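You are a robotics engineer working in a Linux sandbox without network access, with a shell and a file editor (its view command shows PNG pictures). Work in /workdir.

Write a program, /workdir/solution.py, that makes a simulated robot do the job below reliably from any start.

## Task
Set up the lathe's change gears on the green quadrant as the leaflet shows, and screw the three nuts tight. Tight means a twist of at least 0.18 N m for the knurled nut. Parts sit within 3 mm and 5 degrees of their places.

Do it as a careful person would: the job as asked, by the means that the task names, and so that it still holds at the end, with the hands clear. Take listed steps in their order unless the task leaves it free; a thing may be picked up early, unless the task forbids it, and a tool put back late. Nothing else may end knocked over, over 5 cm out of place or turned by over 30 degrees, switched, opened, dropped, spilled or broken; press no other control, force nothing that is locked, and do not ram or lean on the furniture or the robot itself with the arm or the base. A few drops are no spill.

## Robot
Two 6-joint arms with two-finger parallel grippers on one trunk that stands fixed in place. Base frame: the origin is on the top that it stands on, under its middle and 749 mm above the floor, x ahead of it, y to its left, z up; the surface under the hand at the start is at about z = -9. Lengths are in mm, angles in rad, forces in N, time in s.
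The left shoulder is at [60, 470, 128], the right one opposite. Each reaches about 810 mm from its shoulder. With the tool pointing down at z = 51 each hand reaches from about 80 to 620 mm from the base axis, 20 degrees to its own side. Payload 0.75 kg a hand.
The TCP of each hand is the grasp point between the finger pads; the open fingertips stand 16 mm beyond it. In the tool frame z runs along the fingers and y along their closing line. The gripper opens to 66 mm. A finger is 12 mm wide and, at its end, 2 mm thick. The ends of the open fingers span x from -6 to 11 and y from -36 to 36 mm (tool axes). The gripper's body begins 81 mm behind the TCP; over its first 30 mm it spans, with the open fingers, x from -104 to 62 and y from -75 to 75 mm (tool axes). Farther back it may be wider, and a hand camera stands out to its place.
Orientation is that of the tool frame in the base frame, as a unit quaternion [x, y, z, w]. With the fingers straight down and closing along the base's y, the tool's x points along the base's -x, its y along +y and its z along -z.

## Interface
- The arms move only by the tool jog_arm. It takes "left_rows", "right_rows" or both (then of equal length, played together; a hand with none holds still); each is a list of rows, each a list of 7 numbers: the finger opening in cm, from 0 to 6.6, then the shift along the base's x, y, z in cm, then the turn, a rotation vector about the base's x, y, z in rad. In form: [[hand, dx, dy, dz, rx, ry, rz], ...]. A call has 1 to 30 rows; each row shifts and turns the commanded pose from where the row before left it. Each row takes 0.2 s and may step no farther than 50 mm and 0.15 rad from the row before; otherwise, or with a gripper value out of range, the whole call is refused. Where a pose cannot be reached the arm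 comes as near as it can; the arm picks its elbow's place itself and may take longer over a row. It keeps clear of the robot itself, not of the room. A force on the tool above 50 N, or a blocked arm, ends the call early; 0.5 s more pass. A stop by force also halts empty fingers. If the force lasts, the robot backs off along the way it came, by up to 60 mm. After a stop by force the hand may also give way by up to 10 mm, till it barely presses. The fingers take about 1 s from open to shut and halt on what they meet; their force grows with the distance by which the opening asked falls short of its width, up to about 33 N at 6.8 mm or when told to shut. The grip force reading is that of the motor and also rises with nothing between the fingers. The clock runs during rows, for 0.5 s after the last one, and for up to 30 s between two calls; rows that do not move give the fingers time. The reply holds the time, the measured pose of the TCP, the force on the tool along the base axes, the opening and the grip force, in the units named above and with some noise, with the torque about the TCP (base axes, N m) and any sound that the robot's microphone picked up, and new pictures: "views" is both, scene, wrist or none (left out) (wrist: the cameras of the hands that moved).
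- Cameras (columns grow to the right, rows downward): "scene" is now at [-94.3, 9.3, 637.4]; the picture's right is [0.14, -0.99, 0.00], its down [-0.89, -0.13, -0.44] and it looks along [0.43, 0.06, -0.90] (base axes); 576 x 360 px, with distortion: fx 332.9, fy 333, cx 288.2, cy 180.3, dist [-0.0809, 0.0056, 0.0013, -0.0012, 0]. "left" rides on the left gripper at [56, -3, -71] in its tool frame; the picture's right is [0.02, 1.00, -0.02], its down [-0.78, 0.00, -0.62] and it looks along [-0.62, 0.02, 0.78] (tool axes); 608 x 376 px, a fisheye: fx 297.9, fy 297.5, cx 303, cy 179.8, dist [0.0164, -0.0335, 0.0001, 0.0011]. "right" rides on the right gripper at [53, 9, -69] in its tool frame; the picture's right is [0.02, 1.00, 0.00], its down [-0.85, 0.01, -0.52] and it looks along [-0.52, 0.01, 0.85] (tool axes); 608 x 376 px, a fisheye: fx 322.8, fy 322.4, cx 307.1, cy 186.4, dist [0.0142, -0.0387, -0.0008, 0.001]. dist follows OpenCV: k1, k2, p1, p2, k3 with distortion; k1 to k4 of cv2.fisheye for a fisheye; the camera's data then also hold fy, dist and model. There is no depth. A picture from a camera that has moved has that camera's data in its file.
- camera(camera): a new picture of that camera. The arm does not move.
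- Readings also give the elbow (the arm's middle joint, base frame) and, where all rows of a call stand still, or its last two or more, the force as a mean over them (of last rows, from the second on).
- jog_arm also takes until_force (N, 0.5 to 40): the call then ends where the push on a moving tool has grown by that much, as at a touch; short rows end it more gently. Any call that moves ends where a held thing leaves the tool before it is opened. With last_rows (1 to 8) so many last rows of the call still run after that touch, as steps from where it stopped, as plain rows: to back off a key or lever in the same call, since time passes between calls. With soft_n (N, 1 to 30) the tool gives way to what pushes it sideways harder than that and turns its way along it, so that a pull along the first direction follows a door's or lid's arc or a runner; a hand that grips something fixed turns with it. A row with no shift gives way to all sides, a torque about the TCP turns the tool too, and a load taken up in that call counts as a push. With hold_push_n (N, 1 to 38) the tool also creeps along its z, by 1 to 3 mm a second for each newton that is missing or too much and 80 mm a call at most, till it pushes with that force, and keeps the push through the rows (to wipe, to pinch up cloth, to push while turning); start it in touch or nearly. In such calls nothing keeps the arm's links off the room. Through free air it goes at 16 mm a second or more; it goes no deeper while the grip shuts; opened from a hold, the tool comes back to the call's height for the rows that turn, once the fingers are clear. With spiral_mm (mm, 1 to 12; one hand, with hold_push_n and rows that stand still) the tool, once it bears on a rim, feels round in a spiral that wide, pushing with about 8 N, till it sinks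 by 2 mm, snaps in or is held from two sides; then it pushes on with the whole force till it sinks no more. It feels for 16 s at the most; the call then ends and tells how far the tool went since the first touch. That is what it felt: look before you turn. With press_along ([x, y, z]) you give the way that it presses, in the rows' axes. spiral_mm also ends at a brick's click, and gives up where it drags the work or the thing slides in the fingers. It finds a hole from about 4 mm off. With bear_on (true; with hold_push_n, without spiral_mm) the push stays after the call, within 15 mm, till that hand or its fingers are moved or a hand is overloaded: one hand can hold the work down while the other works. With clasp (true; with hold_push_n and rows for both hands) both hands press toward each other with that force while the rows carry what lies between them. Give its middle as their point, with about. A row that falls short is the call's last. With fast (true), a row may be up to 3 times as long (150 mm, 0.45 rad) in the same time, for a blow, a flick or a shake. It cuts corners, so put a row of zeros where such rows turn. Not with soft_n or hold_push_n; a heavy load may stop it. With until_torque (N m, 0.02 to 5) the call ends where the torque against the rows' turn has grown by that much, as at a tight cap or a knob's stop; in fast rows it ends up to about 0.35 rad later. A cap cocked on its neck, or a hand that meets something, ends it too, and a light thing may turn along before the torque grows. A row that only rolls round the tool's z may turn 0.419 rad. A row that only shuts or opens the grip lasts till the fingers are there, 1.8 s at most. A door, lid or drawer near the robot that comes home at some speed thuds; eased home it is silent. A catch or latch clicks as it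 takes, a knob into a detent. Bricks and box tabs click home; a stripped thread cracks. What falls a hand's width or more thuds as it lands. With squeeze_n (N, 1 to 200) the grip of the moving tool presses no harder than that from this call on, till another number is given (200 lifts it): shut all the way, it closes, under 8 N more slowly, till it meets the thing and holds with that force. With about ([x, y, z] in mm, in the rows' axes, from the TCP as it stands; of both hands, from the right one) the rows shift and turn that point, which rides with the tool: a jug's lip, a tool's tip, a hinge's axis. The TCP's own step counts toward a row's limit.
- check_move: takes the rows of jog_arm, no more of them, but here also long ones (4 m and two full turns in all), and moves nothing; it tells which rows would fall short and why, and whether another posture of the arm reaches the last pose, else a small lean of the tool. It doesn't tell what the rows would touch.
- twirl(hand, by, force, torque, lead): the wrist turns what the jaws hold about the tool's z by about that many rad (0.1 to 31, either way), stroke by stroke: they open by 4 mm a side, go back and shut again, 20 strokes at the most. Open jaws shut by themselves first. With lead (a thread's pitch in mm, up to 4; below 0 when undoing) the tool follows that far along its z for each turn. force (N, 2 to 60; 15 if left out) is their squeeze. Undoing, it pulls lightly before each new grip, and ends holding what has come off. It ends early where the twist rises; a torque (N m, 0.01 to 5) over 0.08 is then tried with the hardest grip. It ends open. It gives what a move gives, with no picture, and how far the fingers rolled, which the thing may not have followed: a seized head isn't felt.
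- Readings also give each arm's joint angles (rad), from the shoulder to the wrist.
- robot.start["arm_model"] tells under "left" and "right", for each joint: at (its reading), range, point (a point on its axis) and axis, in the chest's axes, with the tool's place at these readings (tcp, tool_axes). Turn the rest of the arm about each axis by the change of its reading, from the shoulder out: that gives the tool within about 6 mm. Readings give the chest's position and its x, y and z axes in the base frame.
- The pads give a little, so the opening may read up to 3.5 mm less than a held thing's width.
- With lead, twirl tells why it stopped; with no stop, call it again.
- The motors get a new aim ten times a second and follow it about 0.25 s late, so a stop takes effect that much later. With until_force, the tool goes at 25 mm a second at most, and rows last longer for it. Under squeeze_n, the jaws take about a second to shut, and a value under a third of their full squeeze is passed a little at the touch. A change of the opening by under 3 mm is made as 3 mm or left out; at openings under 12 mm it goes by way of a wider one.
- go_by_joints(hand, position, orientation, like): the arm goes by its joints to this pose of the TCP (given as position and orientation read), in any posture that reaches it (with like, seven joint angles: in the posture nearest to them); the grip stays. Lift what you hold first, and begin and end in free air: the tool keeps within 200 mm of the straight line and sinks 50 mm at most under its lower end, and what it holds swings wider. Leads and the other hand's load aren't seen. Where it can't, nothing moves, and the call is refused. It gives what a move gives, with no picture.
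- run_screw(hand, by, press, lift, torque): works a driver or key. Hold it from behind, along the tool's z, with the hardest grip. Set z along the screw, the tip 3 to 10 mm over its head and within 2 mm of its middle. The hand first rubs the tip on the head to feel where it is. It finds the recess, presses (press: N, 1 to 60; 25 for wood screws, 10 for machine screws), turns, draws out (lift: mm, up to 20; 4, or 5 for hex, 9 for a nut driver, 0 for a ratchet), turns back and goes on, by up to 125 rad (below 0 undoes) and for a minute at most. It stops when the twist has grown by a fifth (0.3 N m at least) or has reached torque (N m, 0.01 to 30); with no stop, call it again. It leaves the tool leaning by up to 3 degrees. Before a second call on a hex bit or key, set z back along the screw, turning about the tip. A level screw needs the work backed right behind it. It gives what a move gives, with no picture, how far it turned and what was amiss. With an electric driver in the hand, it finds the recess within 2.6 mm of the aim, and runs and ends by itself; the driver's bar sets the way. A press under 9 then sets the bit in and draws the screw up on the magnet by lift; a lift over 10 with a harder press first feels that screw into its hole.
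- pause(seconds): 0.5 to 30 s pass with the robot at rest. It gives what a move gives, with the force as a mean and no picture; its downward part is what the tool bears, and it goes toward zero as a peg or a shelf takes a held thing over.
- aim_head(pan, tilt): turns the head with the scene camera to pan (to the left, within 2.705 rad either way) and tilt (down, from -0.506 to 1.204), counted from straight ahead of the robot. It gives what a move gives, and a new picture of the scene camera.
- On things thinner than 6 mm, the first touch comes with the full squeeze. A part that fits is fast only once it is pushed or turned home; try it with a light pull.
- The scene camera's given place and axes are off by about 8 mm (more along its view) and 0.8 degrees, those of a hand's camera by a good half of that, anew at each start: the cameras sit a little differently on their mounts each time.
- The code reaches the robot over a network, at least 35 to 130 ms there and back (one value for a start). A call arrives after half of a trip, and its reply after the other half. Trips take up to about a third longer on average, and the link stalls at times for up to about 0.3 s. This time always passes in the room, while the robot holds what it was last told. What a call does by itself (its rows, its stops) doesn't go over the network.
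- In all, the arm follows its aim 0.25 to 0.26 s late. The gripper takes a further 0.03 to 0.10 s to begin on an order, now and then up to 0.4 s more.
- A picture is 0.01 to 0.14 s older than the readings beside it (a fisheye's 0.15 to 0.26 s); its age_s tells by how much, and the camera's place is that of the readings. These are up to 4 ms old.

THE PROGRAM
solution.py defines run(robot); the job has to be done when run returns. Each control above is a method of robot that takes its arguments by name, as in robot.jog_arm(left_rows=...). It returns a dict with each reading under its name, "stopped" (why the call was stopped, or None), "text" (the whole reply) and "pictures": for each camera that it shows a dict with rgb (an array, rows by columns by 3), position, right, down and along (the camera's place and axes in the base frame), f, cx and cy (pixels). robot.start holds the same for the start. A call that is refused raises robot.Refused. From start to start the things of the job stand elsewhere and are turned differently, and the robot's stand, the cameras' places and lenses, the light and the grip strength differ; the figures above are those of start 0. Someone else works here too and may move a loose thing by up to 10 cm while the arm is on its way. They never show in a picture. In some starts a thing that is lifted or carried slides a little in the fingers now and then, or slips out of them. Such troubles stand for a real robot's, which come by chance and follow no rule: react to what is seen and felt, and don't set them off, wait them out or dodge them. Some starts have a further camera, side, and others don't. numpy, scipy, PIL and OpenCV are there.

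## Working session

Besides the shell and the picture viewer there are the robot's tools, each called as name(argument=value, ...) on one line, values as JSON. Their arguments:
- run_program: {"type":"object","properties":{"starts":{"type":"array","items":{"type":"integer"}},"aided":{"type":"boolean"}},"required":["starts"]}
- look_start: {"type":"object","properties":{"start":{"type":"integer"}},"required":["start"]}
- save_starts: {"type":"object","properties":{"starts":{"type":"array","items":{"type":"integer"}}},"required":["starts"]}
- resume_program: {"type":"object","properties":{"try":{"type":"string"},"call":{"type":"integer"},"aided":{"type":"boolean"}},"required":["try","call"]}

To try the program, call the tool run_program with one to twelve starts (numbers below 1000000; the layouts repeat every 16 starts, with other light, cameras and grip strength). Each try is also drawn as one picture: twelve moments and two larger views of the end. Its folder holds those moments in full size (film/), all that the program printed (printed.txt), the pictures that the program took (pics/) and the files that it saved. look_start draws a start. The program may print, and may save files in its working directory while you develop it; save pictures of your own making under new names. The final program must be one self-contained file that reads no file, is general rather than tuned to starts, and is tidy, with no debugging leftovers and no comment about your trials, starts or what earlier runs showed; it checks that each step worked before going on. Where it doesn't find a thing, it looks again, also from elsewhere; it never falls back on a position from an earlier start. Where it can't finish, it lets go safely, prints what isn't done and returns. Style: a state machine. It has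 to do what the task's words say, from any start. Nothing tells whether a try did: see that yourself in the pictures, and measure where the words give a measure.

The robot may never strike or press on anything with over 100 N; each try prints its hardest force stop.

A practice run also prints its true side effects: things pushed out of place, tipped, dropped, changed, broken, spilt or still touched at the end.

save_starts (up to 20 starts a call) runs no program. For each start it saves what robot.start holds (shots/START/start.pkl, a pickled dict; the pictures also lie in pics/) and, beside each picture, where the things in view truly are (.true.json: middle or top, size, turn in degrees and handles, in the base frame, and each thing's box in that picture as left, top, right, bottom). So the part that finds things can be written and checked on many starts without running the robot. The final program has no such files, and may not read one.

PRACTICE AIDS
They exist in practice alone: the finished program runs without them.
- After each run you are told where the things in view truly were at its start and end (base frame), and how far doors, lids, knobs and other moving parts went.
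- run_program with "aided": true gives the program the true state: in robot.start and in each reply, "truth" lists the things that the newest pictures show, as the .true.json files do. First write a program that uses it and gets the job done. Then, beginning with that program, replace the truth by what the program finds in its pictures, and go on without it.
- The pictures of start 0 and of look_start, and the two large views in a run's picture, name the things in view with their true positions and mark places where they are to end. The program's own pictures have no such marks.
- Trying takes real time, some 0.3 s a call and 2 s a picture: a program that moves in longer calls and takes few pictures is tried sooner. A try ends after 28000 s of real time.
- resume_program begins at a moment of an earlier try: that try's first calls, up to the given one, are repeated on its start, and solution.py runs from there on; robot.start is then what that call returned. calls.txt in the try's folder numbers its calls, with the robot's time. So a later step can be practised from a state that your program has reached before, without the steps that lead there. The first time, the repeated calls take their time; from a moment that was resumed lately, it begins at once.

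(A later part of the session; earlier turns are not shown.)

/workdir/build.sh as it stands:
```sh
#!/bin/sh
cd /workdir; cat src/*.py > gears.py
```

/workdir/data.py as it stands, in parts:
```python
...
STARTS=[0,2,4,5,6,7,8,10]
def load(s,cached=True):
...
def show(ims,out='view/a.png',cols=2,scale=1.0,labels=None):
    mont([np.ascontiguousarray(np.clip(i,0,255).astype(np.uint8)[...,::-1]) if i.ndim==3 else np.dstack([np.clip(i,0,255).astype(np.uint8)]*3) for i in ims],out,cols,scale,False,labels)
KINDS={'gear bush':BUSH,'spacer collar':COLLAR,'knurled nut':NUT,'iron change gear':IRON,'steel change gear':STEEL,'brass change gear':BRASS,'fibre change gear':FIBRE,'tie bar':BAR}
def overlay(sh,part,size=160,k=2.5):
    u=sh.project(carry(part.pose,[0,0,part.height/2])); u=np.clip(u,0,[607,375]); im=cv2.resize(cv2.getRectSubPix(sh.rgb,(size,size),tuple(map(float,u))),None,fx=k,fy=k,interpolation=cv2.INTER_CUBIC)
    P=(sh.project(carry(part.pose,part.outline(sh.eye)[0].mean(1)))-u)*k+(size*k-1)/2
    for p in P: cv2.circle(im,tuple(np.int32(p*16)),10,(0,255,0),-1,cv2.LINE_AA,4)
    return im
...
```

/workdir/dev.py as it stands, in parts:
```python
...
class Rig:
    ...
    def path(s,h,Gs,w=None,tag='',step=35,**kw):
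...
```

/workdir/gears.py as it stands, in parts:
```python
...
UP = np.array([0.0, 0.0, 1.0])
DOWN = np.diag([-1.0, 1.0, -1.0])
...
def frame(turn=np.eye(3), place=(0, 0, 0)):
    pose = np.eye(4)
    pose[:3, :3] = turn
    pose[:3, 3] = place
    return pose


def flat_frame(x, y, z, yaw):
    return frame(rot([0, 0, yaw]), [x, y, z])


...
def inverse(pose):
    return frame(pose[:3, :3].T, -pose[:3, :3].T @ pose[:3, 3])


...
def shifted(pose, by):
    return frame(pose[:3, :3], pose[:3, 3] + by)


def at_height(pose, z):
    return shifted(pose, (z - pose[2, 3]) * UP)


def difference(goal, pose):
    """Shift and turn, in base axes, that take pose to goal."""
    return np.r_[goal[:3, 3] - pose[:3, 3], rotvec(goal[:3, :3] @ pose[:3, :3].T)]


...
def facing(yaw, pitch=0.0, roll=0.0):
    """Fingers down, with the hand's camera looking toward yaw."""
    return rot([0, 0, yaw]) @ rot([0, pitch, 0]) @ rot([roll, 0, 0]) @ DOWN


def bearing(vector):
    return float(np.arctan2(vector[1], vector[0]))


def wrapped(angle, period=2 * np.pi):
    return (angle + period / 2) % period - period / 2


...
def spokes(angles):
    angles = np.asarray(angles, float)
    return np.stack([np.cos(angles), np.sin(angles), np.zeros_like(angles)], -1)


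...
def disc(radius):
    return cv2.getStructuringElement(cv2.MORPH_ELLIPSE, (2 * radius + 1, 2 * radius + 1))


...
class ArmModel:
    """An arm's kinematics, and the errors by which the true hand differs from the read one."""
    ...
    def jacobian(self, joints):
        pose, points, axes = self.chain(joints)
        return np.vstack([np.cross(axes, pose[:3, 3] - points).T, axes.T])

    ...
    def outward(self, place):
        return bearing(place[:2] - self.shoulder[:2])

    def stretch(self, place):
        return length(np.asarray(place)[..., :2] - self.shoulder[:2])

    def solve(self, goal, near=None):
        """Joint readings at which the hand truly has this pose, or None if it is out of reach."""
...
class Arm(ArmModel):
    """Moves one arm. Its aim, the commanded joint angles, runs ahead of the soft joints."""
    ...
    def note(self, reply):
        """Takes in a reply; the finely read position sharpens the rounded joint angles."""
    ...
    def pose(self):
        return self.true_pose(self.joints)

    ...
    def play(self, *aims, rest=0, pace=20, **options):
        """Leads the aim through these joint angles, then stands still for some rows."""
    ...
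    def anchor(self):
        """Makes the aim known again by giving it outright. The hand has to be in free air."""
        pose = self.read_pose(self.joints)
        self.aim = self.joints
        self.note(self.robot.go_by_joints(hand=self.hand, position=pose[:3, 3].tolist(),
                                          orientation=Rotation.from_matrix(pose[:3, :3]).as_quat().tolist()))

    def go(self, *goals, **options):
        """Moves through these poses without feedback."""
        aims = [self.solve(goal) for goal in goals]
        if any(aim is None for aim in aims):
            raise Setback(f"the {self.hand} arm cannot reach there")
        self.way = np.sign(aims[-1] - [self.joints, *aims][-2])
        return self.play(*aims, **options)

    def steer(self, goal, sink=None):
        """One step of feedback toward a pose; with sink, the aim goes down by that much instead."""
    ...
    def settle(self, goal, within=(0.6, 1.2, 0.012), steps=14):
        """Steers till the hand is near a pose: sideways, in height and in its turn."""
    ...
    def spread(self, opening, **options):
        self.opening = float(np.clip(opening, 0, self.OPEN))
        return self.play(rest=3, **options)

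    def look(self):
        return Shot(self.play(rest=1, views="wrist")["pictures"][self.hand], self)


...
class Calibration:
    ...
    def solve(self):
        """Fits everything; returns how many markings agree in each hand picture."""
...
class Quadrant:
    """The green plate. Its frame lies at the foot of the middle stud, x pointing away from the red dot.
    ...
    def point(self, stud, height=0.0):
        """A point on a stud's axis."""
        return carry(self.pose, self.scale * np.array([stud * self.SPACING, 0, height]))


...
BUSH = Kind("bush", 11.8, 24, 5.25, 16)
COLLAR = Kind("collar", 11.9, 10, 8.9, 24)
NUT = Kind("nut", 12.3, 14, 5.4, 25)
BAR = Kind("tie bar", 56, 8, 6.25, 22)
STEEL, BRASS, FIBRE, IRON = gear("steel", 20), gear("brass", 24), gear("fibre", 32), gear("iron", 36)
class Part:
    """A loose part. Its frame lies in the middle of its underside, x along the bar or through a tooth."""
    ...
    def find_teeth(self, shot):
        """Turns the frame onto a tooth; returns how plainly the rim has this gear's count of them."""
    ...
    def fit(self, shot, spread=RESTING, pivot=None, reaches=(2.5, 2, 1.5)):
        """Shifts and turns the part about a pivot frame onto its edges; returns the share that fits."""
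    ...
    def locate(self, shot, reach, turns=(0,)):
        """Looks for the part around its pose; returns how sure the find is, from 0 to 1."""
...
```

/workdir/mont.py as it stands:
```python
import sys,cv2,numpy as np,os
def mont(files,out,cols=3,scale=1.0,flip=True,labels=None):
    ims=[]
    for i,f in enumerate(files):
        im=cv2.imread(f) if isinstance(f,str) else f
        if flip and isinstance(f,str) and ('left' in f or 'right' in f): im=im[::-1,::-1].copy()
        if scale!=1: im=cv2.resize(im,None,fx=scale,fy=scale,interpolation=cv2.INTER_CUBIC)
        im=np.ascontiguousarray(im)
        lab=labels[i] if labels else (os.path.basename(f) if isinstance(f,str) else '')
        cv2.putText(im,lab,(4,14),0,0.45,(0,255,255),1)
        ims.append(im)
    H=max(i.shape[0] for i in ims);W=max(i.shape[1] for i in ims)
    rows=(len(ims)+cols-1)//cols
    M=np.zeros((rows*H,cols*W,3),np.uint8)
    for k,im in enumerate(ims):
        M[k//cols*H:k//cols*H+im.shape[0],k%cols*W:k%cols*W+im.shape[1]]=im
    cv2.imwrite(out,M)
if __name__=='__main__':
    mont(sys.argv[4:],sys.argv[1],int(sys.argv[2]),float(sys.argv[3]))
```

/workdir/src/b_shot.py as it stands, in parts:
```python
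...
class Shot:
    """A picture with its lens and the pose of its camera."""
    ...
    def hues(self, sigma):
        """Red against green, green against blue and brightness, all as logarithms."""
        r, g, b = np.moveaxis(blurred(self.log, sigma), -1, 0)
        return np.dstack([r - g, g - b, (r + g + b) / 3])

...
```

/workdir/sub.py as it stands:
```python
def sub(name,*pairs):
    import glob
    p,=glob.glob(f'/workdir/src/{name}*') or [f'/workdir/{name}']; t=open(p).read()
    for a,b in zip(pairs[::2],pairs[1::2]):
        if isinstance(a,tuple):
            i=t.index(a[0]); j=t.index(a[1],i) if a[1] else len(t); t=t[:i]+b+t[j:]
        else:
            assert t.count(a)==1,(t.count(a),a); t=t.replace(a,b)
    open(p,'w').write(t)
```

View /workdir/view/a.png

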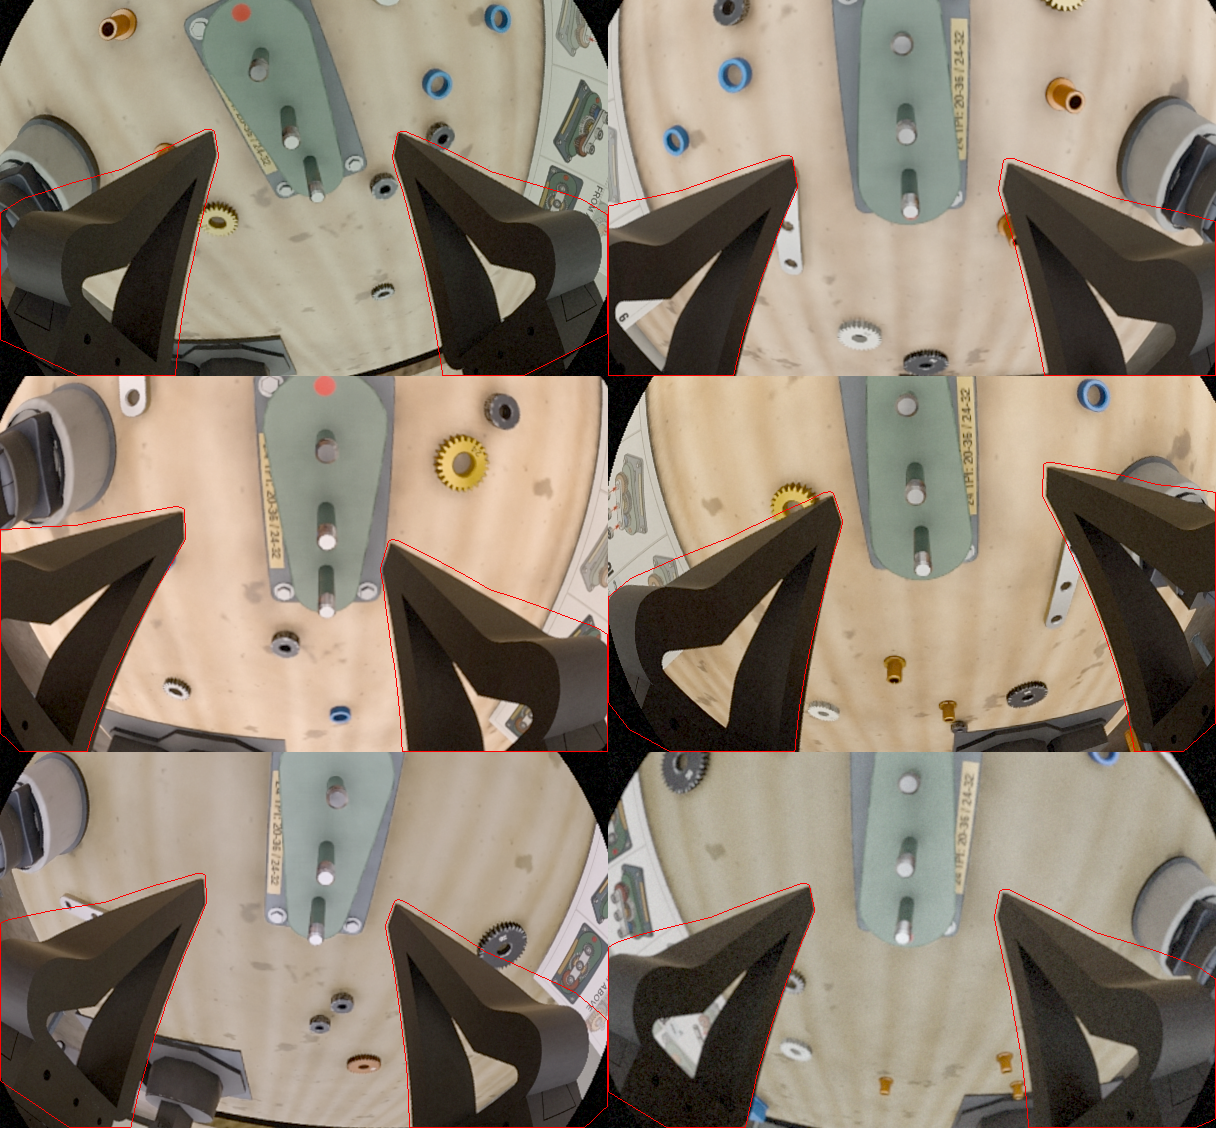

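```bash
cd /workdir && export OMP_NUM_THREADS=1 OPENBLAS_NUM_THREADS=1 && python3 - <<'E'
from sub import sub
sub('e_','''        free = ~shot.fingers
''','''        dark = (hues[..., 2] < np.percentile(hues[:140, :, 2], 70) - 0.9).astype(np.uint8)
        free = cv2.dilate(cv2.erode(dark, disc(2)), disc(7)) == 0
''')
E
./build.sh; cat > lab.py <<'E'
import sys,os; sys.path.insert(0,'/workdir')
from data import *
np.set_printoptions(precision=1,suppress=True,linewidth=200)
STEPS=[(BUSH,-1,0),(BUSH,0,0),(BUSH,1,0),(IRON,0,3),(STEEL,-1,3),(COLLAR,1,3),(BRASS,0,13),(FIBRE,1,13),(COLLAR,-1,13),(BAR,0,24),(NUT,-1,32),(NUT,0,32),(NUT,1,32)]
S6=np.array([1,1,1,1e3,1e3,1e3])
Arm.__getstate__=lambda a:{k:v for k,v in a.__dict__.items() if k not in('robot','reply')}
Shot.__getstate__=lambda a:{k:v for k,v in a.__dict__.items() if k not in('log','colours','fingers')}
class Lab:
    def __init__(L,robot,home=True):
        s=int(os.getcwd().split('start')[-1].split('_')[0]); D=pickle.load(open(f'/workdir/cal{s}.pkl','rb')); L.robot=robot
        L.arms=[Arm(robot,h) for h in('right','left')]; L.bench=D['bench']; v=L.v=D['quadrant']; q=L.q=Quadrant.__new__(Quadrant); q.pose,q.yaw,q.scale=flat_frame(*v[:4]),v[3],v[4]; L.k=q.scale
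        L.H=L.bench+125; L.rec=[]; L.placed={}
        for a in L.arms: a.errors=D[a.hand]; a.go(L.park(a)); a.anchor()
        L.truth=robot.aim_head(pan=0,tilt=1.15)['truth']
    def park(L,a): return frame(DOWN,[280,470*a.side,260])
    def keep(L,tag,sh,p): L.rec.append((tag,sh,Part(p.kind,p.scale,p.pose)))
    def save(L):
        pickle.dump(L.rec,open('shots.pkl','wb')); show([overlay(sh,p,200,1.6) for _,sh,p in L.rec],'o.png',8,.65,[r[0] for r in L.rec])
    def fetch(L,kind,stud,level,off=None,tip=None):
        q,k,H=L.q,L.k,L.H; X=q.point(stud,level)
        _,i,a=min([(max(a.stretch(t['centre']),a.stretch(X)),i,a) for i,t in enumerate(L.truth) if KINDS.get(t['name']) is kind for a in L.arms],key=lambda o:o[0]); t=L.truth.pop(i)
        for b in L.arms:
            if b is not a and abs(b.pose[1,3])<440: b.go(L.park(b))
        print('==',kind.name,stud,a.hand,'%.0f'%_)
        p=Part(kind,k,flat_frame(*t['centre'][:2],L.bench,np.radians(t['yaw']))); yaw=a.outward(p.place)
        if kind is BAR: yaw+=wrapped(p.yaw-yaw,np.pi)
        tip=tip or {BUSH:8,NUT:4}.get(kind,2); off=(0 if kind is NUT else 2) if off is None else off
        grasp=lambda:frame(facing(yaw),p.place+(tip+16)*UP+off*spokes(yaw))
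        a.opening=min(66,kind.grip*k+22)
        a.go(at_height(a.pose,max(H,a.pose[2,3])),at_height(grasp(),H),shifted(grasp(),45*UP)); sh=a.look()
        p.locate(sh,16,np.arange(-.1,.11,.05) if kind is BAR else(0,))
        if kind is BAR: yaw+=wrapped(p.yaw-yaw,np.pi)
        a.settle(shifted(grasp(),22*UP),(1.5,4,.02)); a.settle(grasp(),(.8,.8,.012))
        a.spread(0); sh=a.look(); P0=p.pose; f=p.locate(sh,3); L.keep('shut',sh,p)
        grip=inverse(a.pose)@p.pose; print('shut %.1f'%a.width,'%.2f'%f,'grip',grip[:3,3])
        y2=min([q.yaw+d for d in((0,np.pi) if kind is BAR else(0,np.pi))],key=lambda y:abs(wrapped(y-a.outward(X)))); py=p.yaw+y2-yaw
        if kind is BAR: py+=wrapped(q.yaw-py,np.pi)
        seat=flat_frame(*X,py); rise=(41.5-level)*k; G=shifted(seat@inverse(grip),(rise+7)*UP)
        a.go(at_height(a.pose,H),at_height(G,H)); a.settle(G,(1.5,2,.02)); sh=a.look()
        p.pose=a.pose@grip; f=p.fit(sh,(1.5,.5,.7,.01,.03,.03),a.pose); g2=inverse(a.pose)@p.pose; print('hover %.2f'%f,a.width,difference(g2,grip)*S6); L.keep('hover',sh,p)
        if f>.4: grip=g2
        if kind in(STEEL,FIBRE):
            m=L.placed[IRON if kind is STEEL else BRASS]; y0=m.yaw; m.find_teeth(sh); f=m.fit(sh); print('mate %.2f %.3f'%(f,m.yaw-y0))
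            b=bearing(X-m.place); want=b+np.pi+(np.pi-m.kind.teeth*(m.yaw-b))/kind.teeth
            seat=flat_frame(*X,p.yaw+wrapped(want-p.yaw,2*np.pi/kind.teeth))
        return a,p,seat,grip,rise
    def leave(L,a,p,seat,rise):
        a.spread(a.width+12)
        a.go(shifted(a.pose,(rise+12)*UP),at_height(a.pose,L.H),pace=10); sh=a.look(); p.pose=seat; f=p.locate(sh,2); f=p.fit(sh,(.3,.3,3,.002,.002,.03)); print('after %.2f'%f,difference(p.pose,seat)[:3]); L.keep('after',sh,p); L.placed[p.kind]=p
def sink(a,G,limit,push=0,step=1.5):
    for n in range(60):
        h=a.pose[2,3]; a.steer(G,step); push=max(0,push+step-(h-a.pose[2,3]))
        if h-a.pose[2,3]>.8: push*=.5
        if push>limit: break
    return push
def wiggle(a,r,roll,turns=3):
    t=np.arange(1,8*turns+1); R=r*np.minimum(t/(8*turns-8),1)*(t<8*turns)
    a.play(*(a.aim+np.c_[0*t,0*t,0*t,R*np.cos(t*np.pi/4),R*np.sin(t*np.pi/4),roll*np.sin(t*np.pi/3)]),pace=45)
def st(a,G): return '%s %s'%(difference(G,a.pose)[:3],a.reply[a.hand+'_force'])
def ease(a,push): a.play(a.aim+np.linalg.solve(a.jacobian(a.joints),[0,0,push,0,0,0]))
E
cat > solution.py <<'E'
import sys; sys.path.insert(0,'/workdir')
from lab import *
def run(robot):
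    L=Lab(robot)
    try:
        a,p,seat,grip,rise=L.fetch(BUSH,0,0); G=seat@inverse(grip); a.settle(shifted(G,(rise+4)*UP)); ease(a,sink(a,G,7)); L.leave(a,p,seat,rise)
        a,p,seat,grip,rise=L.fetch(IRON,0,3); G=seat@inverse(grip); a.settle(shifted(G,(rise+4)*UP))
        for mode in ('w','wr','s'):
          for d in ((0,0),(.9,0),(0,-.9),(-1.6,0),(0,1.6)):
            G2=shifted(G,[*d,0]); a.settle(shifted(G2,27*UP)); push=sink(a,G2,5); print(mode,d,st(a,G))
            if a.pose[2,3]-G[2,3]>3:
                if mode=='s':
                    r=a.note(robot.jog_arm(**{a.hand+'_rows':[[0]*7]*5},hold_push_n=8,spiral_mm=3)); a.aim=a.joints; print('     ',st(a,G),r['text'].split('head pan')[1].split('\n')[1:])
                else:
                    for r in(.008,.016,.026):
                        wiggle(a,r,.05*(mode=='wr')); print('     ',r,st(a,G))
                        if a.pose[2,3]-G[2,3]<18.5: break
                    sink(a,G2,7,3); print('     >',st(a,G))
            a.go(shifted(G,55*UP),pace=8); a.anchor(); a.settle(shifted(G,(rise+4)*UP),(1,3,.02)); sh=a.look()
            p.pose=a.pose@grip; f=p.fit(sh,(1.5,.5,.7,.01,.03,.03),a.pose); print('     grip %.2f'%f,difference(inverse(a.pose)@p.pose,grip)*S6); L.keep(mode,sh,p)
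    finally: L.save()
E
```

```text
(no output)
```

run_program(starts=[0], aided=true)

```text
start 0: the program ran to its end; ended at 727 s after 659 calls; force stops 0; side effects: cg gear is still touched; picture: runs/011_start0/film.png
truly, at the start (base frame, mm): steel change gear middle [325.0, -265.0, -4.0], turned -83.0 degrees; iron change gear middle [143.0, 320.0, -4.0], turned -15.0 degrees; brass change gear middle [153.0, -89.0, -4.0], turned -74.0 degrees; fibre change gear middle [374.0, 235.0, -4.0], turned 95.0 degrees; gear bush middle [128.0, -15.0, 3.0], turned -51.0 degrees; gear bush middle [19.0, 196.0, 3.0], turned -174.0 degrees; gear bush middle [125.0, 98.0, 3.0], turned -96.0 degrees; spacer collar middle [409.0, 75.0, -4.0], turned -26.0 degrees; spacer collar middle [351.0, 17.0, -4.0], turned -72.0 degrees; tie bar middle [305.0, 134.0, -5.0], turned 94.0 degrees; knurled nut middle [358.0, -30.0, -2.0], turned 124.0 degrees; knurled nut middle [442.0, -158.0, -2.0], turned -57.0 degrees; knurled nut middle [308.0, -74.0, -2.0], turned 43.0 degrees; nylon change gear middle [229.0, 272.0, -4.0], turned -26.0 degrees; leaflet middle [580.0, 56.0, 131.0], turned -81.0 degrees
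truly, at the end (base frame, mm): steel change gear middle [325.0, -265.0, -4.0], turned -83.0 degrees; iron change gear middle [232.0, 17.0, 72.0], turned -30.0 degrees; brass change gear middle [153.0, -89.0, -4.0], turned -74.0 degrees; fibre change gear middle [374.0, 235.0, -4.0], turned 95.0 degrees; gear bush middle [128.0, -15.0, 3.0], turned -51.0 degrees; gear bush middle [232.0, 17.0, 65.0], turned -154.0 degrees; gear bush middle [125.0, 98.0, 3.0], turned -96.0 degrees; spacer collar middle [409.0, 75.0, -4.0], turned -26.0 degrees; spacer collar middle [351.0, 17.0, -4.0], turned -72.0 degrees; tie bar middle [305.0, 134.0, -5.0], turned 94.0 degrees; knurled nut middle [358.0, -30.0, -2.0], turned 124.0 degrees; knurled nut middle [442.0, -158.0, -2.0], turned -57.0 degrees; knurled nut middle [308.0, -74.0, -2.0], turned 43.0 degrees; nylon change gear middle [229.0, 272.0, -4.0], turned -26.0 degrees; leaflet middle [580.0, 56.0, 131.0], turned -81.0 degrees
.2] [2.2, 7.6, 10.6]
     > [  1.1  -0.2 -16.2] [2.6, 8.2, 12.2]
     grip 0.70 [ 0.7  0.2 -0.1 -0.9 54.  -1.7]
w (0, 1.6) [  0.3  -1.  -16.2] [-0.7, -5.3, 8.1]
      0.008 [  0.2  -1.1 -16.1] [-1.9, -3.4, 5.2]
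     > [  0.2  -1.2 -16. ] [-1.6, -4.2, 13.9]
     grip 0.66 [ 0.6 -0.  -0.1 -1.2 37.4 -1.1]
wr (0, 0) [  0.3   0.1 -16.2] [-2.4, 5.9, 9.6]
      0.008 [  0.4  -0.  -15.9] [-2.8, 4.6, 12.0]
     > [  0.5  -0.  -15.9] [-3.4, 9.1, 11.3]
     grip 0.67 [ 0.7 -0.1 -0.1 -1.4 36.8  0.1]
wr (0.9, 0) [ -0.1   0.4 -24.4] [-4.7, 7.1, 3.2]
      0.008 [ -0.    0.2 -21.2] [-4.9, 6.3, -0.5]
      0.016 [ -0.    0.2 -20.8] [-4.5, 4.5, 1.3]
      0.026 [ -0.4   0.  -20.8] [-5.4, 5.4, -1.6]
     > [ -0.4   0.1 -20.6] [-6.6, 7.2, 0.9]
     grip 0.68 [ 0.6  0.3 -0.4 -2.9 38.7 -1.7]
wr (0, -0.9) [  0.4   0.1 -23.2] [-4.7, 14.3, 4.0]
      0.008 [  0.1  -0.1 -19.3] [-2.1, 10.4, -0.1]
      0.016 [  0.2  -0.1 -18.2] [-3.1, 14.3, -0.9]
     > [  0.2   0.2 -16.2] [-6.0, 17.9, 9.0]
     grip 0.68 [ 0.6  0.1 -0.1 -2.1 35.9 -0.3]
wr (-1.6, 0) [  0.9  -0.1 -15.8] [3.4, 9.0, 14.6]
      0.008 [  0.5   0.1 -15.5] [2.0, 8.2, 9.7]
     > [  0.6   0.1 -15.4] [1.7, 12.2, 12.8]
     grip 0.68 [ 0.8  0.4  0.   0.3 38.7 -2.1]
wr (0, 1.6) [  0.2  -0.9 -25.8] [3.5, -13.3, 1.5]
      0.008 [  0.3  -0.7 -24.5] [3.2, -13.5, -0.8]
      0.016 [  0.3  -0.8 -24.3] [2.9, -16.8, -0.7]
      0.026 [  0.6  -1.9 -22. ] [2.3, -14.2, -1.6]
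     > [  0.4  -1.8 -20.5] [1.2, -11.2, 2.5]
     grip 0.68 [-0.4  0.2  0.  -1.5  0.4 18.4]
s (0, 0) [  0.5   0.  -15.3] [-7.3, 15.7, 14.1]
      [ -0.5  -2.  -13.8] [-7.5, -2.5, 11.8] []
     grip 0.69 [-0.1 -0.1 -0.2 -4.4  5.8 14.5]
s (0.9, 0) [ -0.6   2.3 -12.3] [-8.3, 12.3, 14.8]
      [ -0.    2.  -11.5] [0.1, 0.2, 5.9] []
     grip 0.75 [  2.1   0.5  -1.9  -7.4 -18.3  -1.4]
s (0, -0.9) [  0.    0.9 -11.2] [0.8, 0.5, 12.5]
      [  0.7   0.9 -10.1] [0.1, 5.6, 9.3] []
     grip 0.73 [  1.6   0.2  -1.6  -4.6 -40.1  -3.4]
s (-1.6, 0) [  0.4   0.3 -26.1] [10.6, -15.2, 4.5]
      [  0.4   0.6 -10.5] [-0.5, 0.3, 5.0] ['stopped in row 5 (left hand): it sank and bears again, or is held from two sides; the commanded pose is now the measured one']
     grip 0.77 [  1.3   0.1  -1.5  -3.9 -45.7  -5.7]
s (0, 1.6) [ -0.3  -0.2 -28.2] [5.9, -21.5, 5.3]
      [  0.1   0.  -10.1] [-0.3, 1.5, 3.9] ['stopped in row 5 (left hand): it sank and bears again, or is held from two sides; the commanded pose is now the measured one']
     grip 0.75 [  0.6   0.1  -1.3  -4.7 -59.7   0.9]
```

```bash
cd /workdir; cat runs/011_start0/printed.txt | tr -s ' ' | cut -c1-260
```

```text
== bush 0 left 486
shut 14.4 0.52 grip [ 2.8 0.1 22.2]
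hover 0.61 14.4 [ 0.1 0.1 -0.8 0.2 7.2 1.1]
after 0.61 [ 0. 0.2 -0. ]
== iron gear 0 left 486
shut 55.7 0.83 grip [ 2.8 0.1 17.3]
hover 0.73 55.7 [ 0. 0. -0.2 3.2 -12.7 2.5]
w (0, 0) [ -0.5 -0.7 -20.7] [-1.9, 4.1, 4.6]
 0.008 [ -0. -0.2 -20.8] [-1.6, 5.9, 6.8]
 0.016 [ 0.1 0. -20.6] [0.2, 2.9, 10.7]
 0.026 [ 0. -0. -19.2] [0.0, 3.6, 4.7]
 > [ 0. -0.1 -18.8] [-1.0, 4.9, 10.3]
 grip 0.71 [ 0.3 0.3 -0.3 -1.8 38.9 -1.5]
w (0.9, 0) [ -0.1 0. -16.3] [-4.7, 5.9, 10.7]
 0.008 [ -0.1 0.1 -16.3] [-3.9, 4.6, 14.0]
 > [ -0. 0.2 -16.3] [-6.3, 7.3, 14.7]
 grip 0.68 [ 0.3 0.3 0. -3.2 41.7 -2.3]
w (0, -0.9) [ 0.2 0.2 -25.5] [-3.5, 12.7, 4.0]
 0.008 [ 0.2 -0.1 -21.6] [-1.6, 12.7, 0.2]
 0.016 [ 0.1 -0. -21.1] [-4.8, 15.8, 1.0]
 0.026 [ 0. 0. -21.4] [-3.2, 12.2, 2.0]
 > [ 0.3 0.1 -21.1] [-2.9, 16.0, 2.1]
 grip 0.73 [ 0.7 0.1 -0.2 -0.9 55.8 -1.8]
w (-1.6, 0) [ 1. -0.2 -16.3] [1.6, 3.8, 11.3]
 0.008 [ 1.1 -0.2 -16.2] [2.2, 7.6, 10.6]
 > [ 1.1 -0.2 -16.2] [2.6, 8.2, 12.2]
 grip 0.70 [ 0.7 0.2 -0.1 -0.9 54. -1.7]
w (0, 1.6) [ 0.3 -1. -16.2] [-0.7, -5.3, 8.1]
 0.008 [ 0.2 -1.1 -16.1] [-1.9, -3.4, 5.2]
 > [ 0.2 -1.2 -16. ] [-1.6, -4.2, 13.9]
 grip 0.66 [ 0.6 -0. -0.1 -1.2 37.4 -1.1]
wr (0, 0) [ 0.3 0.1 -16.2] [-2.4, 5.9, 9.6]
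 0.008 [ 0.4 -0. -15.9] [-2.8, 4.6, 12.0]
 > [ 0.5 -0. -15.9] [-3.4, 9.1, 11.3]
 grip 0.67 [ 0.7 -0.1 -0.1 -1.4 36.8 0.1]
wr (0.9, 0) [ -0.1 0.4 -24.4] [-4.7, 7.1, 3.2]
 0.008 [ -0. 0.2 -21.2] [-4.9, 6.3, -0.5]
 0.016 [ -0. 0.2 -20.8] [-4.5, 4.5, 1.3]
 0.026 [ -0.4 0. -20.8] [-5.4, 5.4, -1.6]
 > [ -0.4 0.1 -20.6] [-6.6, 7.2, 0.9]
 grip 0.68 [ 0.6 0.3 -0.4 -2.9 38.7 -1.7]
wr (0, -0.9) [ 0.4 0.1 -23.2] [-4.7, 14.3, 4.0]
 0.008 [ 0.1 -0.1 -19.3] [-2.1, 10.4, -0.1]
 0.016 [ 0.2 -0.1 -18.2] [-3.1, 14.3, -0.9]
 > [ 0.2 0.2 -16.2] [-6.0, 17.9, 9.0]
 grip 0.68 [ 0.6 0.1 -0.1 -2.1 35.9 -0.3]
wr (-1.6, 0) [ 0.9 -0.1 -15.8] [3.4, 9.0, 14.6]
 0.008 [ 0.5 0.1 -15.5] [2.0, 8.2, 9.7]
 > [ 0.6 0.1 -15.4] [1.7, 12.2, 12.8]
 grip 0.68 [ 0.8 0.4 0. 0.3 38.7 -2.1]
wr (0, 1.6) [ 0.2 -0.9 -25.8] [3.5, -13.3, 1.5]
 0.008 [ 0.3 -0.7 -24.5] [3.2, -13.5, -0.8]
 0.016 [ 0.3 -0.8 -24.3] [2.9, -16.8, -0.7]
 0.026 [ 0.6 -1.9 -22. ] [2.3, -14.2, -1.6]
 > [ 0.4 -1.8 -20.5] [1.2, -11.2, 2.5]
 grip 0.68 [-0.4 0.2 0. -1.5 0.4 18.4]
s (0, 0) [ 0.5 0. -15.3] [-7.3, 15.7, 14.1]
 [ -0.5 -2. -13.8] [-7.5, -2.5, 11.8] []
 grip 0.69 [-0.1 -0.1 -0.2 -4.4 5.8 14.5]
s (0.9, 0) [ -0.6 2.3 -12.3] [-8.3, 12.3, 14.8]
 [ -0. 2. -11.5] [0.1, 0.2, 5.9] []
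 grip 0.75 [ 2.1 0.5 -1.9 -7.4 -18.3 -1.4]
s (0, -0.9) [ 0. 0.9 -11.2] [0.8, 0.5, 12.5]
 [ 0.7 0.9 -10.1] [0.1, 5.6, 9.3] []
 grip 0.73 [ 1.6 0.2 -1.6 -4.6 -40.1 -3.4]
s (-1.6, 0) [ 0.4 0.3 -26.1] [10.6, -15.2, 4.5]
 [ 0.4 0.6 -10.5] [-0.5, 0.3, 5.0] ['stopped in row 5 (left hand): it sank and bears again, or is held from two sides; the commanded pose is now the measured one']
 grip 0.77 [ 1.3 0.1 -1.5 -3.9 -45.7 -5.7]
s (0, 1.6) [ -0.3 -0.2 -28.2] [5.9, -21.5, 5.3]
 [ 0.1 0. -10.1] [-0.3, 1.5, 3.9] ['stopped in row 5 (left hand): it sank and bears again, or is held from two sides; the commanded pose is now the measured one']
 grip 0.75 [ 0.6 0.1 -1.3 -4.7 -59.7 0.9]
```

View /workdir/runs/011_start0/o.png

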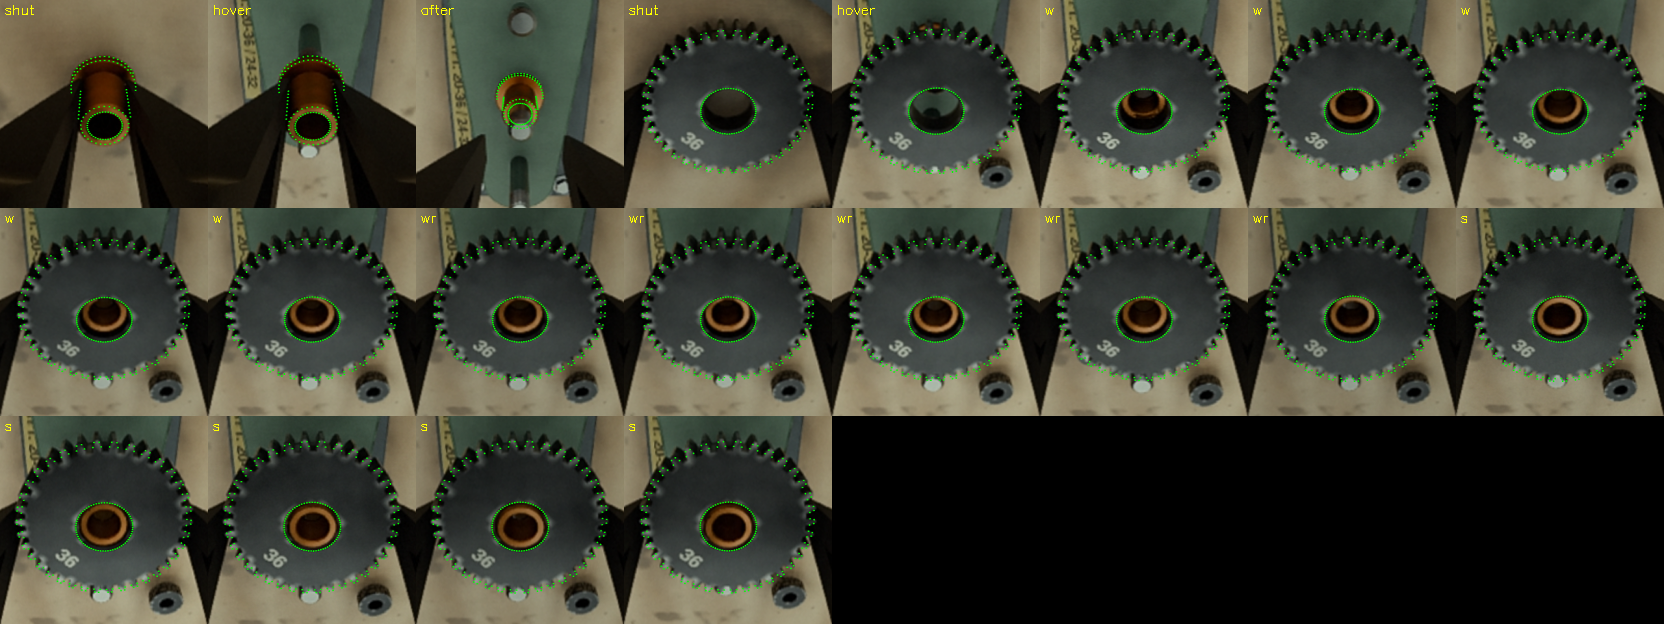

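```bash
cd /workdir && cat > solution.py <<'E'
import sys; sys.path.insert(0,'/workdir')
from lab import *
def run(robot):
    L=Lab(robot)
    try:
      for kind,stud,level in [STEPS[i] for i in(1,2,3,5)]:
        a,p,seat,grip,rise=L.fetch(kind,stud,level); G=seat@inverse(grip); a.settle(shifted(G,(rise+4)*UP)); push=sink(a,G,5)
        if kind is not BUSH:
            print(st(a,G))
            for n in range(30):
                h=a.pose[2,3]; ease(a,-2.5); push+=2.5-(h-a.pose[2,3]); print('   %.0f'%push,difference(G,a.pose)*S6,a.reply[a.hand+'_force'],a.reply.get('heard',''))
                if a.reply[a.hand+'_force'][2]>36: break
            sh=a.look(); p.pose=a.pose@grip; f=p.fit(sh,(1.5,.5,.7,.01,.03,.03),a.pose); print('     grip %.2f'%f,difference(inverse(a.pose)@p.pose,grip)*S6); L.keep('pressed',sh,p)
        ease(a,push); L.leave(a,p,seat,rise)
    finally: L.save()
E
```

```text
(no output)
```

run_program(starts=[0], aided=true)

```text
start 0: the program ran to its end; ended at 291 s after 273 calls; force stops 0; side effects: none; picture: runs/012_start0/film.png
truly, at the start (base frame, mm): steel change gear middle [325.0, -265.0, -4.0], turned -83.0 degrees; iron change gear middle [143.0, 320.0, -4.0], turned -15.0 degrees; brass change gear middle [153.0, -89.0, -4.0], turned -74.0 degrees; fibre change gear middle [374.0, 235.0, -4.0], turned 95.0 degrees; gear bush middle [128.0, -15.0, 3.0], turned -51.0 degrees; gear bush middle [19.0, 196.0, 3.0], turned -174.0 degrees; gear bush middle [125.0, 98.0, 3.0], turned -96.0 degrees; spacer collar middle [409.0, 75.0, -4.0], turned -26.0 degrees; spacer collar middle [351.0, 17.0, -4.0], turned -72.0 degrees; tie bar middle [305.0, 134.0, -5.0], turned 94.0 degrees; knurled nut middle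 [358.0, -30.0, -2.0], turned 124.0 degrees; knurled nut middle [442.0, -158.0, -2.0], turned -57.0 degrees; knurled nut middle [308.0, -74.0, -2.0], turned 43.0 degrees; nylon change gear middle [229.0, 272.0, -4.0], turned -26.0 degrees; leaflet middle [580.0, 56.0, 131.0], turned -81.0 degrees
truly, at the end (base frame, mm): steel change gear middle [325.0, -265.0, -4.0], turned -83.0 degrees; iron change gear middle [232.0, 17.0, 30.0], turned -29.0 degrees; brass change gear middle [153.0, -89.0, -4.0], turned -74.0 degrees; fibre change gear middle [374.0, 235.0, -4.0], turned 95.0 degrees; gear bush middle [243.0, -24.0, 33.0], turned -35.0 degrees; gear bush middle [232.0, 17.0, 33.0], turned -153.0 degrees; gear bush middle [125.0, 98.0, 3.0], turned -96.0 degrees; spacer collar middle [243.0, -22.0, 46.0], turned -62.0 degrees; spacer collar middle [351.0, 17.0, -4.0], turned -72.0 degrees; tie bar middle [305.0, 134.0, -5.0], turned 94.0 degrees; knurled nut middle [358.0, -30.0, -2.0], turned 124.0 degrees; knurled nut middle [442.0, -158.0, -2.0], turned -57.0 degrees; knurled nut middle [308.0, -74.0, -2.0], turned 43.0 degrees; nylon change gear middle [229.0, 272.0, -4.0], turned -26.0 degrees; leaflet middle [580.0, 56.0, 131.0], turned -81.0 degrees
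 [-0.5  1.9 -7.9 27.9  8.6 -1.2] [-2.5, 7.4, 22.3] 
   23 [-0.6  2.7 -5.3 31.7  9.9  1. ] [-3.0, 7.2, 21.5] 
   24 [-0.5  2.8 -3.6 33.  10.4  1.1] [-3.2, 6.3, 22.3] 
   23 [-1.   2.8 -0.9 34.4 11.3  0.5] [-2.1, 8.1, 23.7] 
   23 [-0.8  3.   2.2 32.  10.2  1.8] [-3.5, 7.3, 22.9] 
   24 [-0.7  2.9  3.6 35.1 10.5  3.2] [-2.7, 5.6, 22.5] 
   25 [-0.5  3.   4.6 36.7 11.   3.5] [-3.0, 6.3, 26.4] 
   28 [-0.6  3.   4.6 36.7 11.2  5.3] [-2.7, 7.5, 29.7] 
   30 [-0.6  3.1  4.8 37.5  9.1  5.5] [-3.8, 10.1, 35.5] 
   33 [-0.6  3.   4.8 39.3  8.1  4.1] [-3.6, 12.2, 37.0] 
     grip 0.37 [ 0.3 -0.  -1.3  1.6  7.1  2.1]
after 0.81 [0.1 0.5 0.7]
== collar 1 left 527
shut 22.4 0.52 grip [ 2.1  0.3 18. ]
hover 0.58 22.4 [  0.2  -0.    0.3  -1.1 -13.3  -0.6]
[  0.4   1.  -23.1] [-0.1, 0.3, -0.3]
   8 [  0.3   1.6 -22.8   9.8  -1.   -0.5] [0.4, 0.2, 0.8] 
   9 [  0.1   1.6 -22.1  10.8  -0.4  -0.8] [1.8, -1.6, 5.7] 
   12 [  0.1   1.6 -22.1  11.    1.4   0.2] [0.1, 0.0, 9.6] 
   14 [ -0.1   1.6 -22.   12.4   2.1  -0.1] [-0.5, 1.8, 11.1] 
   17 [ -0.1   1.7 -21.7  14.8   3.   -0.2] [-0.9, 4.0, 12.7] 
   19 [ -0.3   1.6 -21.6  16.7   3.8  -0.5] [-1.2, 4.2, 14.7] 
   21 [ -0.3   1.6 -21.6  17.9   6.1   0.5] [-1.1, 5.7, 16.4] 
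   24 [ -0.4   1.6 -21.4  20.4   7.2   0.3] [-2.0, 6.6, 17.3] 
   26 [ -0.3   1.6 -21.1  21.8   7.7   0.5] [-3.5, 7.7, 19.4] 
   25 [ -0.2   1.7 -17.5  22.5   7.8   0.8] [-1.5, 7.2, 16.8] 
   27 [ -0.2   1.7 -17.5  22.5   7.8   0.8] [-1.7, 9.3, 18.9] 
   30 [ -0.2   1.8 -17.4  22.7   7.8   0.9] [-4.3, 11.0, 20.9] 
   31 [ -0.5   2.6 -15.9  29.4   8.6  -0.2] [-3.8, 9.6, 21.3] 
   32 [ -0.6   3.  -14.9  30.7   9.   -0.1] [-3.4, 9.5, 21.0] 
   33 [ -0.8   3.7 -13.7  35.3  10.7   1.9] [-4.3, 9.4, 22.3] 
   35 [ -0.9   4.5 -12.6  39.8  12.4   2.1] [-3.1, 10.1, 22.2] 
   36 [ -1.    5.3 -11.2  44.4  13.9   3.4] [-3.8, 9.0, 23.1] 
   36 [-1.3  6.2 -8.5 46.6 14.7  3.4] [-2.9, 6.7, 22.7] 
   29 [-1.7  7.1  1.  43.8 13.7  3.4] [-0.4, 3.6, 18.6] 
   31 [-1.6  7.1  1.1 44.9 14.1  3.4] [-0.5, 2.7, 21.5] 
   34 [-1.7  7.1  1.  49.2 15.8  3.3] [-0.8, 3.2, 22.1] 
   36 [-1.7  7.1  1.  50.4 16.2  5.3] [-1.8, 4.7, 25.5] 
   39 [-1.7  7.2  1.1 51.7 16.7  5.3] [-2.3, 6.6, 28.5] 
   41 [-1.6  7.2  1.1 52.2 16.8  5.5] [-2.6, 7.2, 30.6] 
   44 [-1.7  7.2  1.1 54.7 16.1  6.2] [-2.7, 8.7, 32.7] 
   47 [-1.5  7.6  0.8 59.3 16.8 11.1] [-2.1, 8.5, 34.7] 
   49 [-1.7  8.   0.8 63.4 18.4 11. ] [-2.4, 9.5, 36.5] 
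     grip 0.08 [-0.5  0.1 -0.1 -0.9 -5.   0.9]
after 0.30 [ 2.3 -0.6  0.4]
```

```bash
cd /workdir; head -40 runs/012_start0/printed.txt | tr -s ' ' | cut -c1-260
```

```text
== bush 0 left 486
shut 14.4 0.52 grip [ 2.8 0.1 22.2]
hover 0.65 14.4 [ 0.4 0.2 -0.9 -2.2 4.1 1.3]
after 0.64 [ 0.1 0.2 -0.7]
== bush 1 right 484
shut 14.4 0.48 grip [ 3.9 0.6 25.4]
hover 0.50 14.4 [ 0.2 -0.3 0.2 0.5 15.6 -3.4]
after 0.59 [-0.6 -0.7 -0.4]
== iron gear 0 left 486
shut 55.7 0.76 grip [ 3.4 0.4 17.9]
hover 0.71 55.7 [ 0.5 -0.1 -0.2 0.4 -6.3 1.8]
[ -0.1 0.1 -20.9] [-0.5, 1.5, 11.2]
 8 [ 0.1 0.2 -20.3 5.8 1.8 0. ] [-2.1, 2.0, 12.8] 
 10 [ 0.2 0.3 -20.1 11.3 3.8 0.3] [-1.7, 2.5, 13.7] 
 13 [ 0.2 0.3 -20. 11.1 3.7 0.3] [-2.4, 3.6, 14.0] 
 15 [ 0. 0.4 -19.6 13.6 3. -1.2] [-3.1, 6.6, 17.9] 
 17 [ -0. 0.7 -19.1 15.5 3.7 -1.1] [-2.5, 7.0, 18.9] 
 13 [ 0. 0.3 -13.3 12. 2.4 -1.3] [-3.1, 5.9, 17.0] 
 16 [ 0. 0.2 -13.2 12.5 2.6 -1.4] [-3.3, 7.4, 20.3] 
 18 [ -0. 0.4 -12.9 15.2 3.7 -1.3] [-4.0, 8.1, 22.6] 
 20 [ -0.1 0.9 -12.3 20.7 5.7 -1.1] [-3.5, 7.8, 22.4] 
 22 [ -0.1 0.9 -11.5 22.8 6.6 -1.2] [-4.8, 9.4, 22.6] 
 22 [-0.2 1.3 -9.4 22.9 6.6 -1.1] [-3.7, 9.5, 22.4] 
 23 [-0.5 1.9 -7.9 27.9 8.6 -1.2] [-2.5, 7.4, 22.3] 
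 23 [-0.6 2.7 -5.3 31.7 9.9 1. ] [-3.0, 7.2, 21.5] 
 24 [-0.5 2.8 -3.6 33. 10.4 1.1] [-3.2, 6.3, 22.3] 
 23 [-1. 2.8 -0.9 34.4 11.3 0.5] [-2.1, 8.1, 23.7] 
 23 [-0.8 3. 2.2 32. 10.2 1.8] [-3.5, 7.3, 22.9] 
 24 [-0.7 2.9 3.6 35.1 10.5 3.2] [-2.7, 5.6, 22.5] 
 25 [-0.5 3. 4.6 36.7 11. 3.5] [-3.0, 6.3, 26.4] 
 28 [-0.6 3. 4.6 36.7 11.2 5.3] [-2.7, 7.5, 29.7] 
 30 [-0.6 3.1 4.8 37.5 9.1 5.5] [-3.8, 10.1, 35.5] 
 33 [-0.6 3. 4.8 39.3 8.1 4.1] [-3.6, 12.2, 37.0] 
 grip 0.37 [ 0.3 -0. -1.3 1.6 7.1 2.1]
after 0.81 [0.1 0.5 0.7]
== collar 1 left 527
shut 22.4 0.52 grip [ 2.1 0.3 18. ]
hover 0.58 22.4 [ 0.2 -0. 0.3 -1.1 -13.3 -0.6]
[ 0.4 1. -23.1] [-0.1, 0.3, -0.3]
 8 [ 0.3 1.6 -22.8 9.8 -1. -0.5] [0.4, 0.2, 0.8] 
```

```bash
cd /workdir && export OMP_NUM_THREADS=1 OPENBLAS_NUM_THREADS=1
cat > t1.py <<'E'
from data import *
for s in STARTS:
  L=pickle.load(open(f'runs/005_start{s}/log.pkl','rb'))
  for h in('left','right'):
    a=ArmModel(L[0],h); X=[];Y=[]
    for r in L:
        if r.get('tag')=='sweep' and r['hand']==h:
            q=np.array(r[h+'_joint angles'])[a.MOVING]; aim=a.solve(r['cmd'],q)
            X.append(aim-q); Y.append(a.jacobian(q).T@np.r_[np.array(r[h+'_force'])/1e3,r[h+'_ft_torque']])
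    if X:
        X=np.array(X);Y=np.array(Y); F=[np.polyfit(X[:,j],Y[:,j],1) for j in range(6)]
        print(s,h,np.array([-f[0] for f in F]),np.array([np.corrcoef(X[:,j],Y[:,j])[0,1] for j in range(6)]))
E
python3 t1.py
```

```text
2 left [27.97 26.97 21.64 20.35 49.62  4.97] [-0.42 -0.56 -0.14 -0.49 -0.36 -0.77]
4 right [25.76 34.03 76.15 10.47 28.92  3.76] [-0.45 -0.69 -0.44 -0.25 -0.3  -0.5 ]
6 left [15.93 22.49 48.25 13.16 10.66  4.67] [-0.28 -0.53 -0.36 -0.3  -0.09 -0.65]
8 left [21.83 19.94 31.17 16.32 24.04  5.49] [-0.32 -0.53 -0.32 -0.39 -0.2  -0.49]
10 left [15.66 37.35 46.37 21.75 43.19  5.46] [-0.31 -0.69 -0.39 -0.53 -0.4  -0.61]
10 right [ 0.85 15.91 46.15 10.39 -3.85  6.15] [-0.01 -0.42 -0.43 -0.3   0.04 -0.69]
```

```bash
cd /workdir && cat > solution.py <<'E'
import sys; sys.path.insert(0,'/workdir')
from lab import *
def run(robot):
    L=Lab(robot); log=[]
    for stud in(-1,1):
        a,p,seat,grip,rise=L.fetch(BUSH,stud,0); G=seat@inverse(grip); a.settle(shifted(G,(rise+4)*UP)); push=sink(a,G,7); A=a.aim.copy(); rec=[]
        for j,amp in enumerate((.05,.04,.03,.05,.03,.05)):
            for t in(.33,.66,1,.66,.33,0,-.33,-.66,-1,-.66,-.33,0):
                a.play(A+np.eye(6)[j]*amp*t,rest=3); r=a.reply
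                rec.append((a.aim-a.joints,a.jacobian(a.joints).T@np.r_[np.array(r[a.hand+'_mean force'])/1e3,r[a.hand+'_ft_torque']],a.joints-A))
        a.play(A); log.append(np.array(rec)); ease(a,push); L.leave(a,p,seat,rise)
    pickle.dump(log,open('k.pkl','wb'))
E
```

```text
(no output)
```

run_program(starts=[0], aided=true)

```text
start 0: the program ran to its end; ended at 345 s after 271 calls; force stops 0; side effects: none; picture: runs/013_start0/film.png
truly, at the start (base frame, mm): steel change gear middle [325.0, -265.0, -4.0], turned -83.0 degrees; iron change gear middle [143.0, 320.0, -4.0], turned -15.0 degrees; brass change gear middle [153.0, -89.0, -4.0], turned -74.0 degrees; fibre change gear middle [374.0, 235.0, -4.0], turned 95.0 degrees; gear bush middle [128.0, -15.0, 3.0], turned -51.0 degrees; gear bush middle [19.0, 196.0, 3.0], turned -174.0 degrees; gear bush middle [125.0, 98.0, 3.0], turned -96.0 degrees; spacer collar middle [409.0, 75.0, -4.0], turned -26.0 degrees; spacer collar middle [351.0, 17.0, -4.0], turned -72.0 degrees; tie bar middle [305.0, 134.0, -5.0], turned 94.0 degrees; knurled nut middle [358.0, -30.0, -2.0], turned 124.0 degrees; knurled nut middle [442.0, -158.0, -2.0], turned -57.0 degrees; knurled nut middle [308.0, -74.0, -2.0], turned 43.0 degrees; nylon change gear middle [229.0, 272.0, -4.0], turned -26.0 degrees; leaflet middle [580.0, 56.0, 131.0], turned -81.0 degrees
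truly, at the end (base frame, mm): steel change gear middle [325.0, -265.0, -4.0], turned -83.0 degrees; iron change gear middle [143.0, 320.0, -4.0], turned -15.0 degrees; brass change gear middle [153.0, -89.0, -4.0], turned -74.0 degrees; fibre change gear middle [374.0, 235.0, -4.0], turned 95.0 degrees; gear bush middle [243.0, -23.0, 33.0], turned -17.0 degrees; gear bush middle [221.0, 57.0, 33.0], turned -154.0 degrees; gear bush middle [125.0, 98.0, 3.0], turned -96.0 degrees; spacer collar middle [409.0, 75.0, -4.0], turned -26.0 degrees; spacer collar middle [351.0, 17.0, -4.0], turned -72.0 degrees; tie bar middle [305.0, 134.0, -5.0], turned 94.0 degrees; knurled nut middle [358.0, -30.0, -2.0], turned 124.0 degrees; knurled nut middle [308.0, -74.0, -2.0], turned 43.0 degrees; nylon change gear middle [229.0, 272.0, -4.0], turned -26.0 degrees; leaflet middle [580.0, 56.0, 131.0], turned -81.0 degrees; tool box middle [444.0, 706.0, 17.0], turned -99.0 degrees
== bush -1 left 445
shut 14.4 0.46 grip [ 3.2  0.2 22.6]
hover 0.53 14.4 [ 0.8  0.  -0.9 -0.8  7.   0.1]
after 0.64 [-0.3  0.2 -0.4]
== bush 1 right 484
shut 14.4 0.52 grip [ 2.3  0.4 23.6]
hover 0.46 14.4 [ 0.1  0.1  0.1  1.6 12.4  0.7]
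after 0.68 [-0.3 -0.4 -0.4]
```

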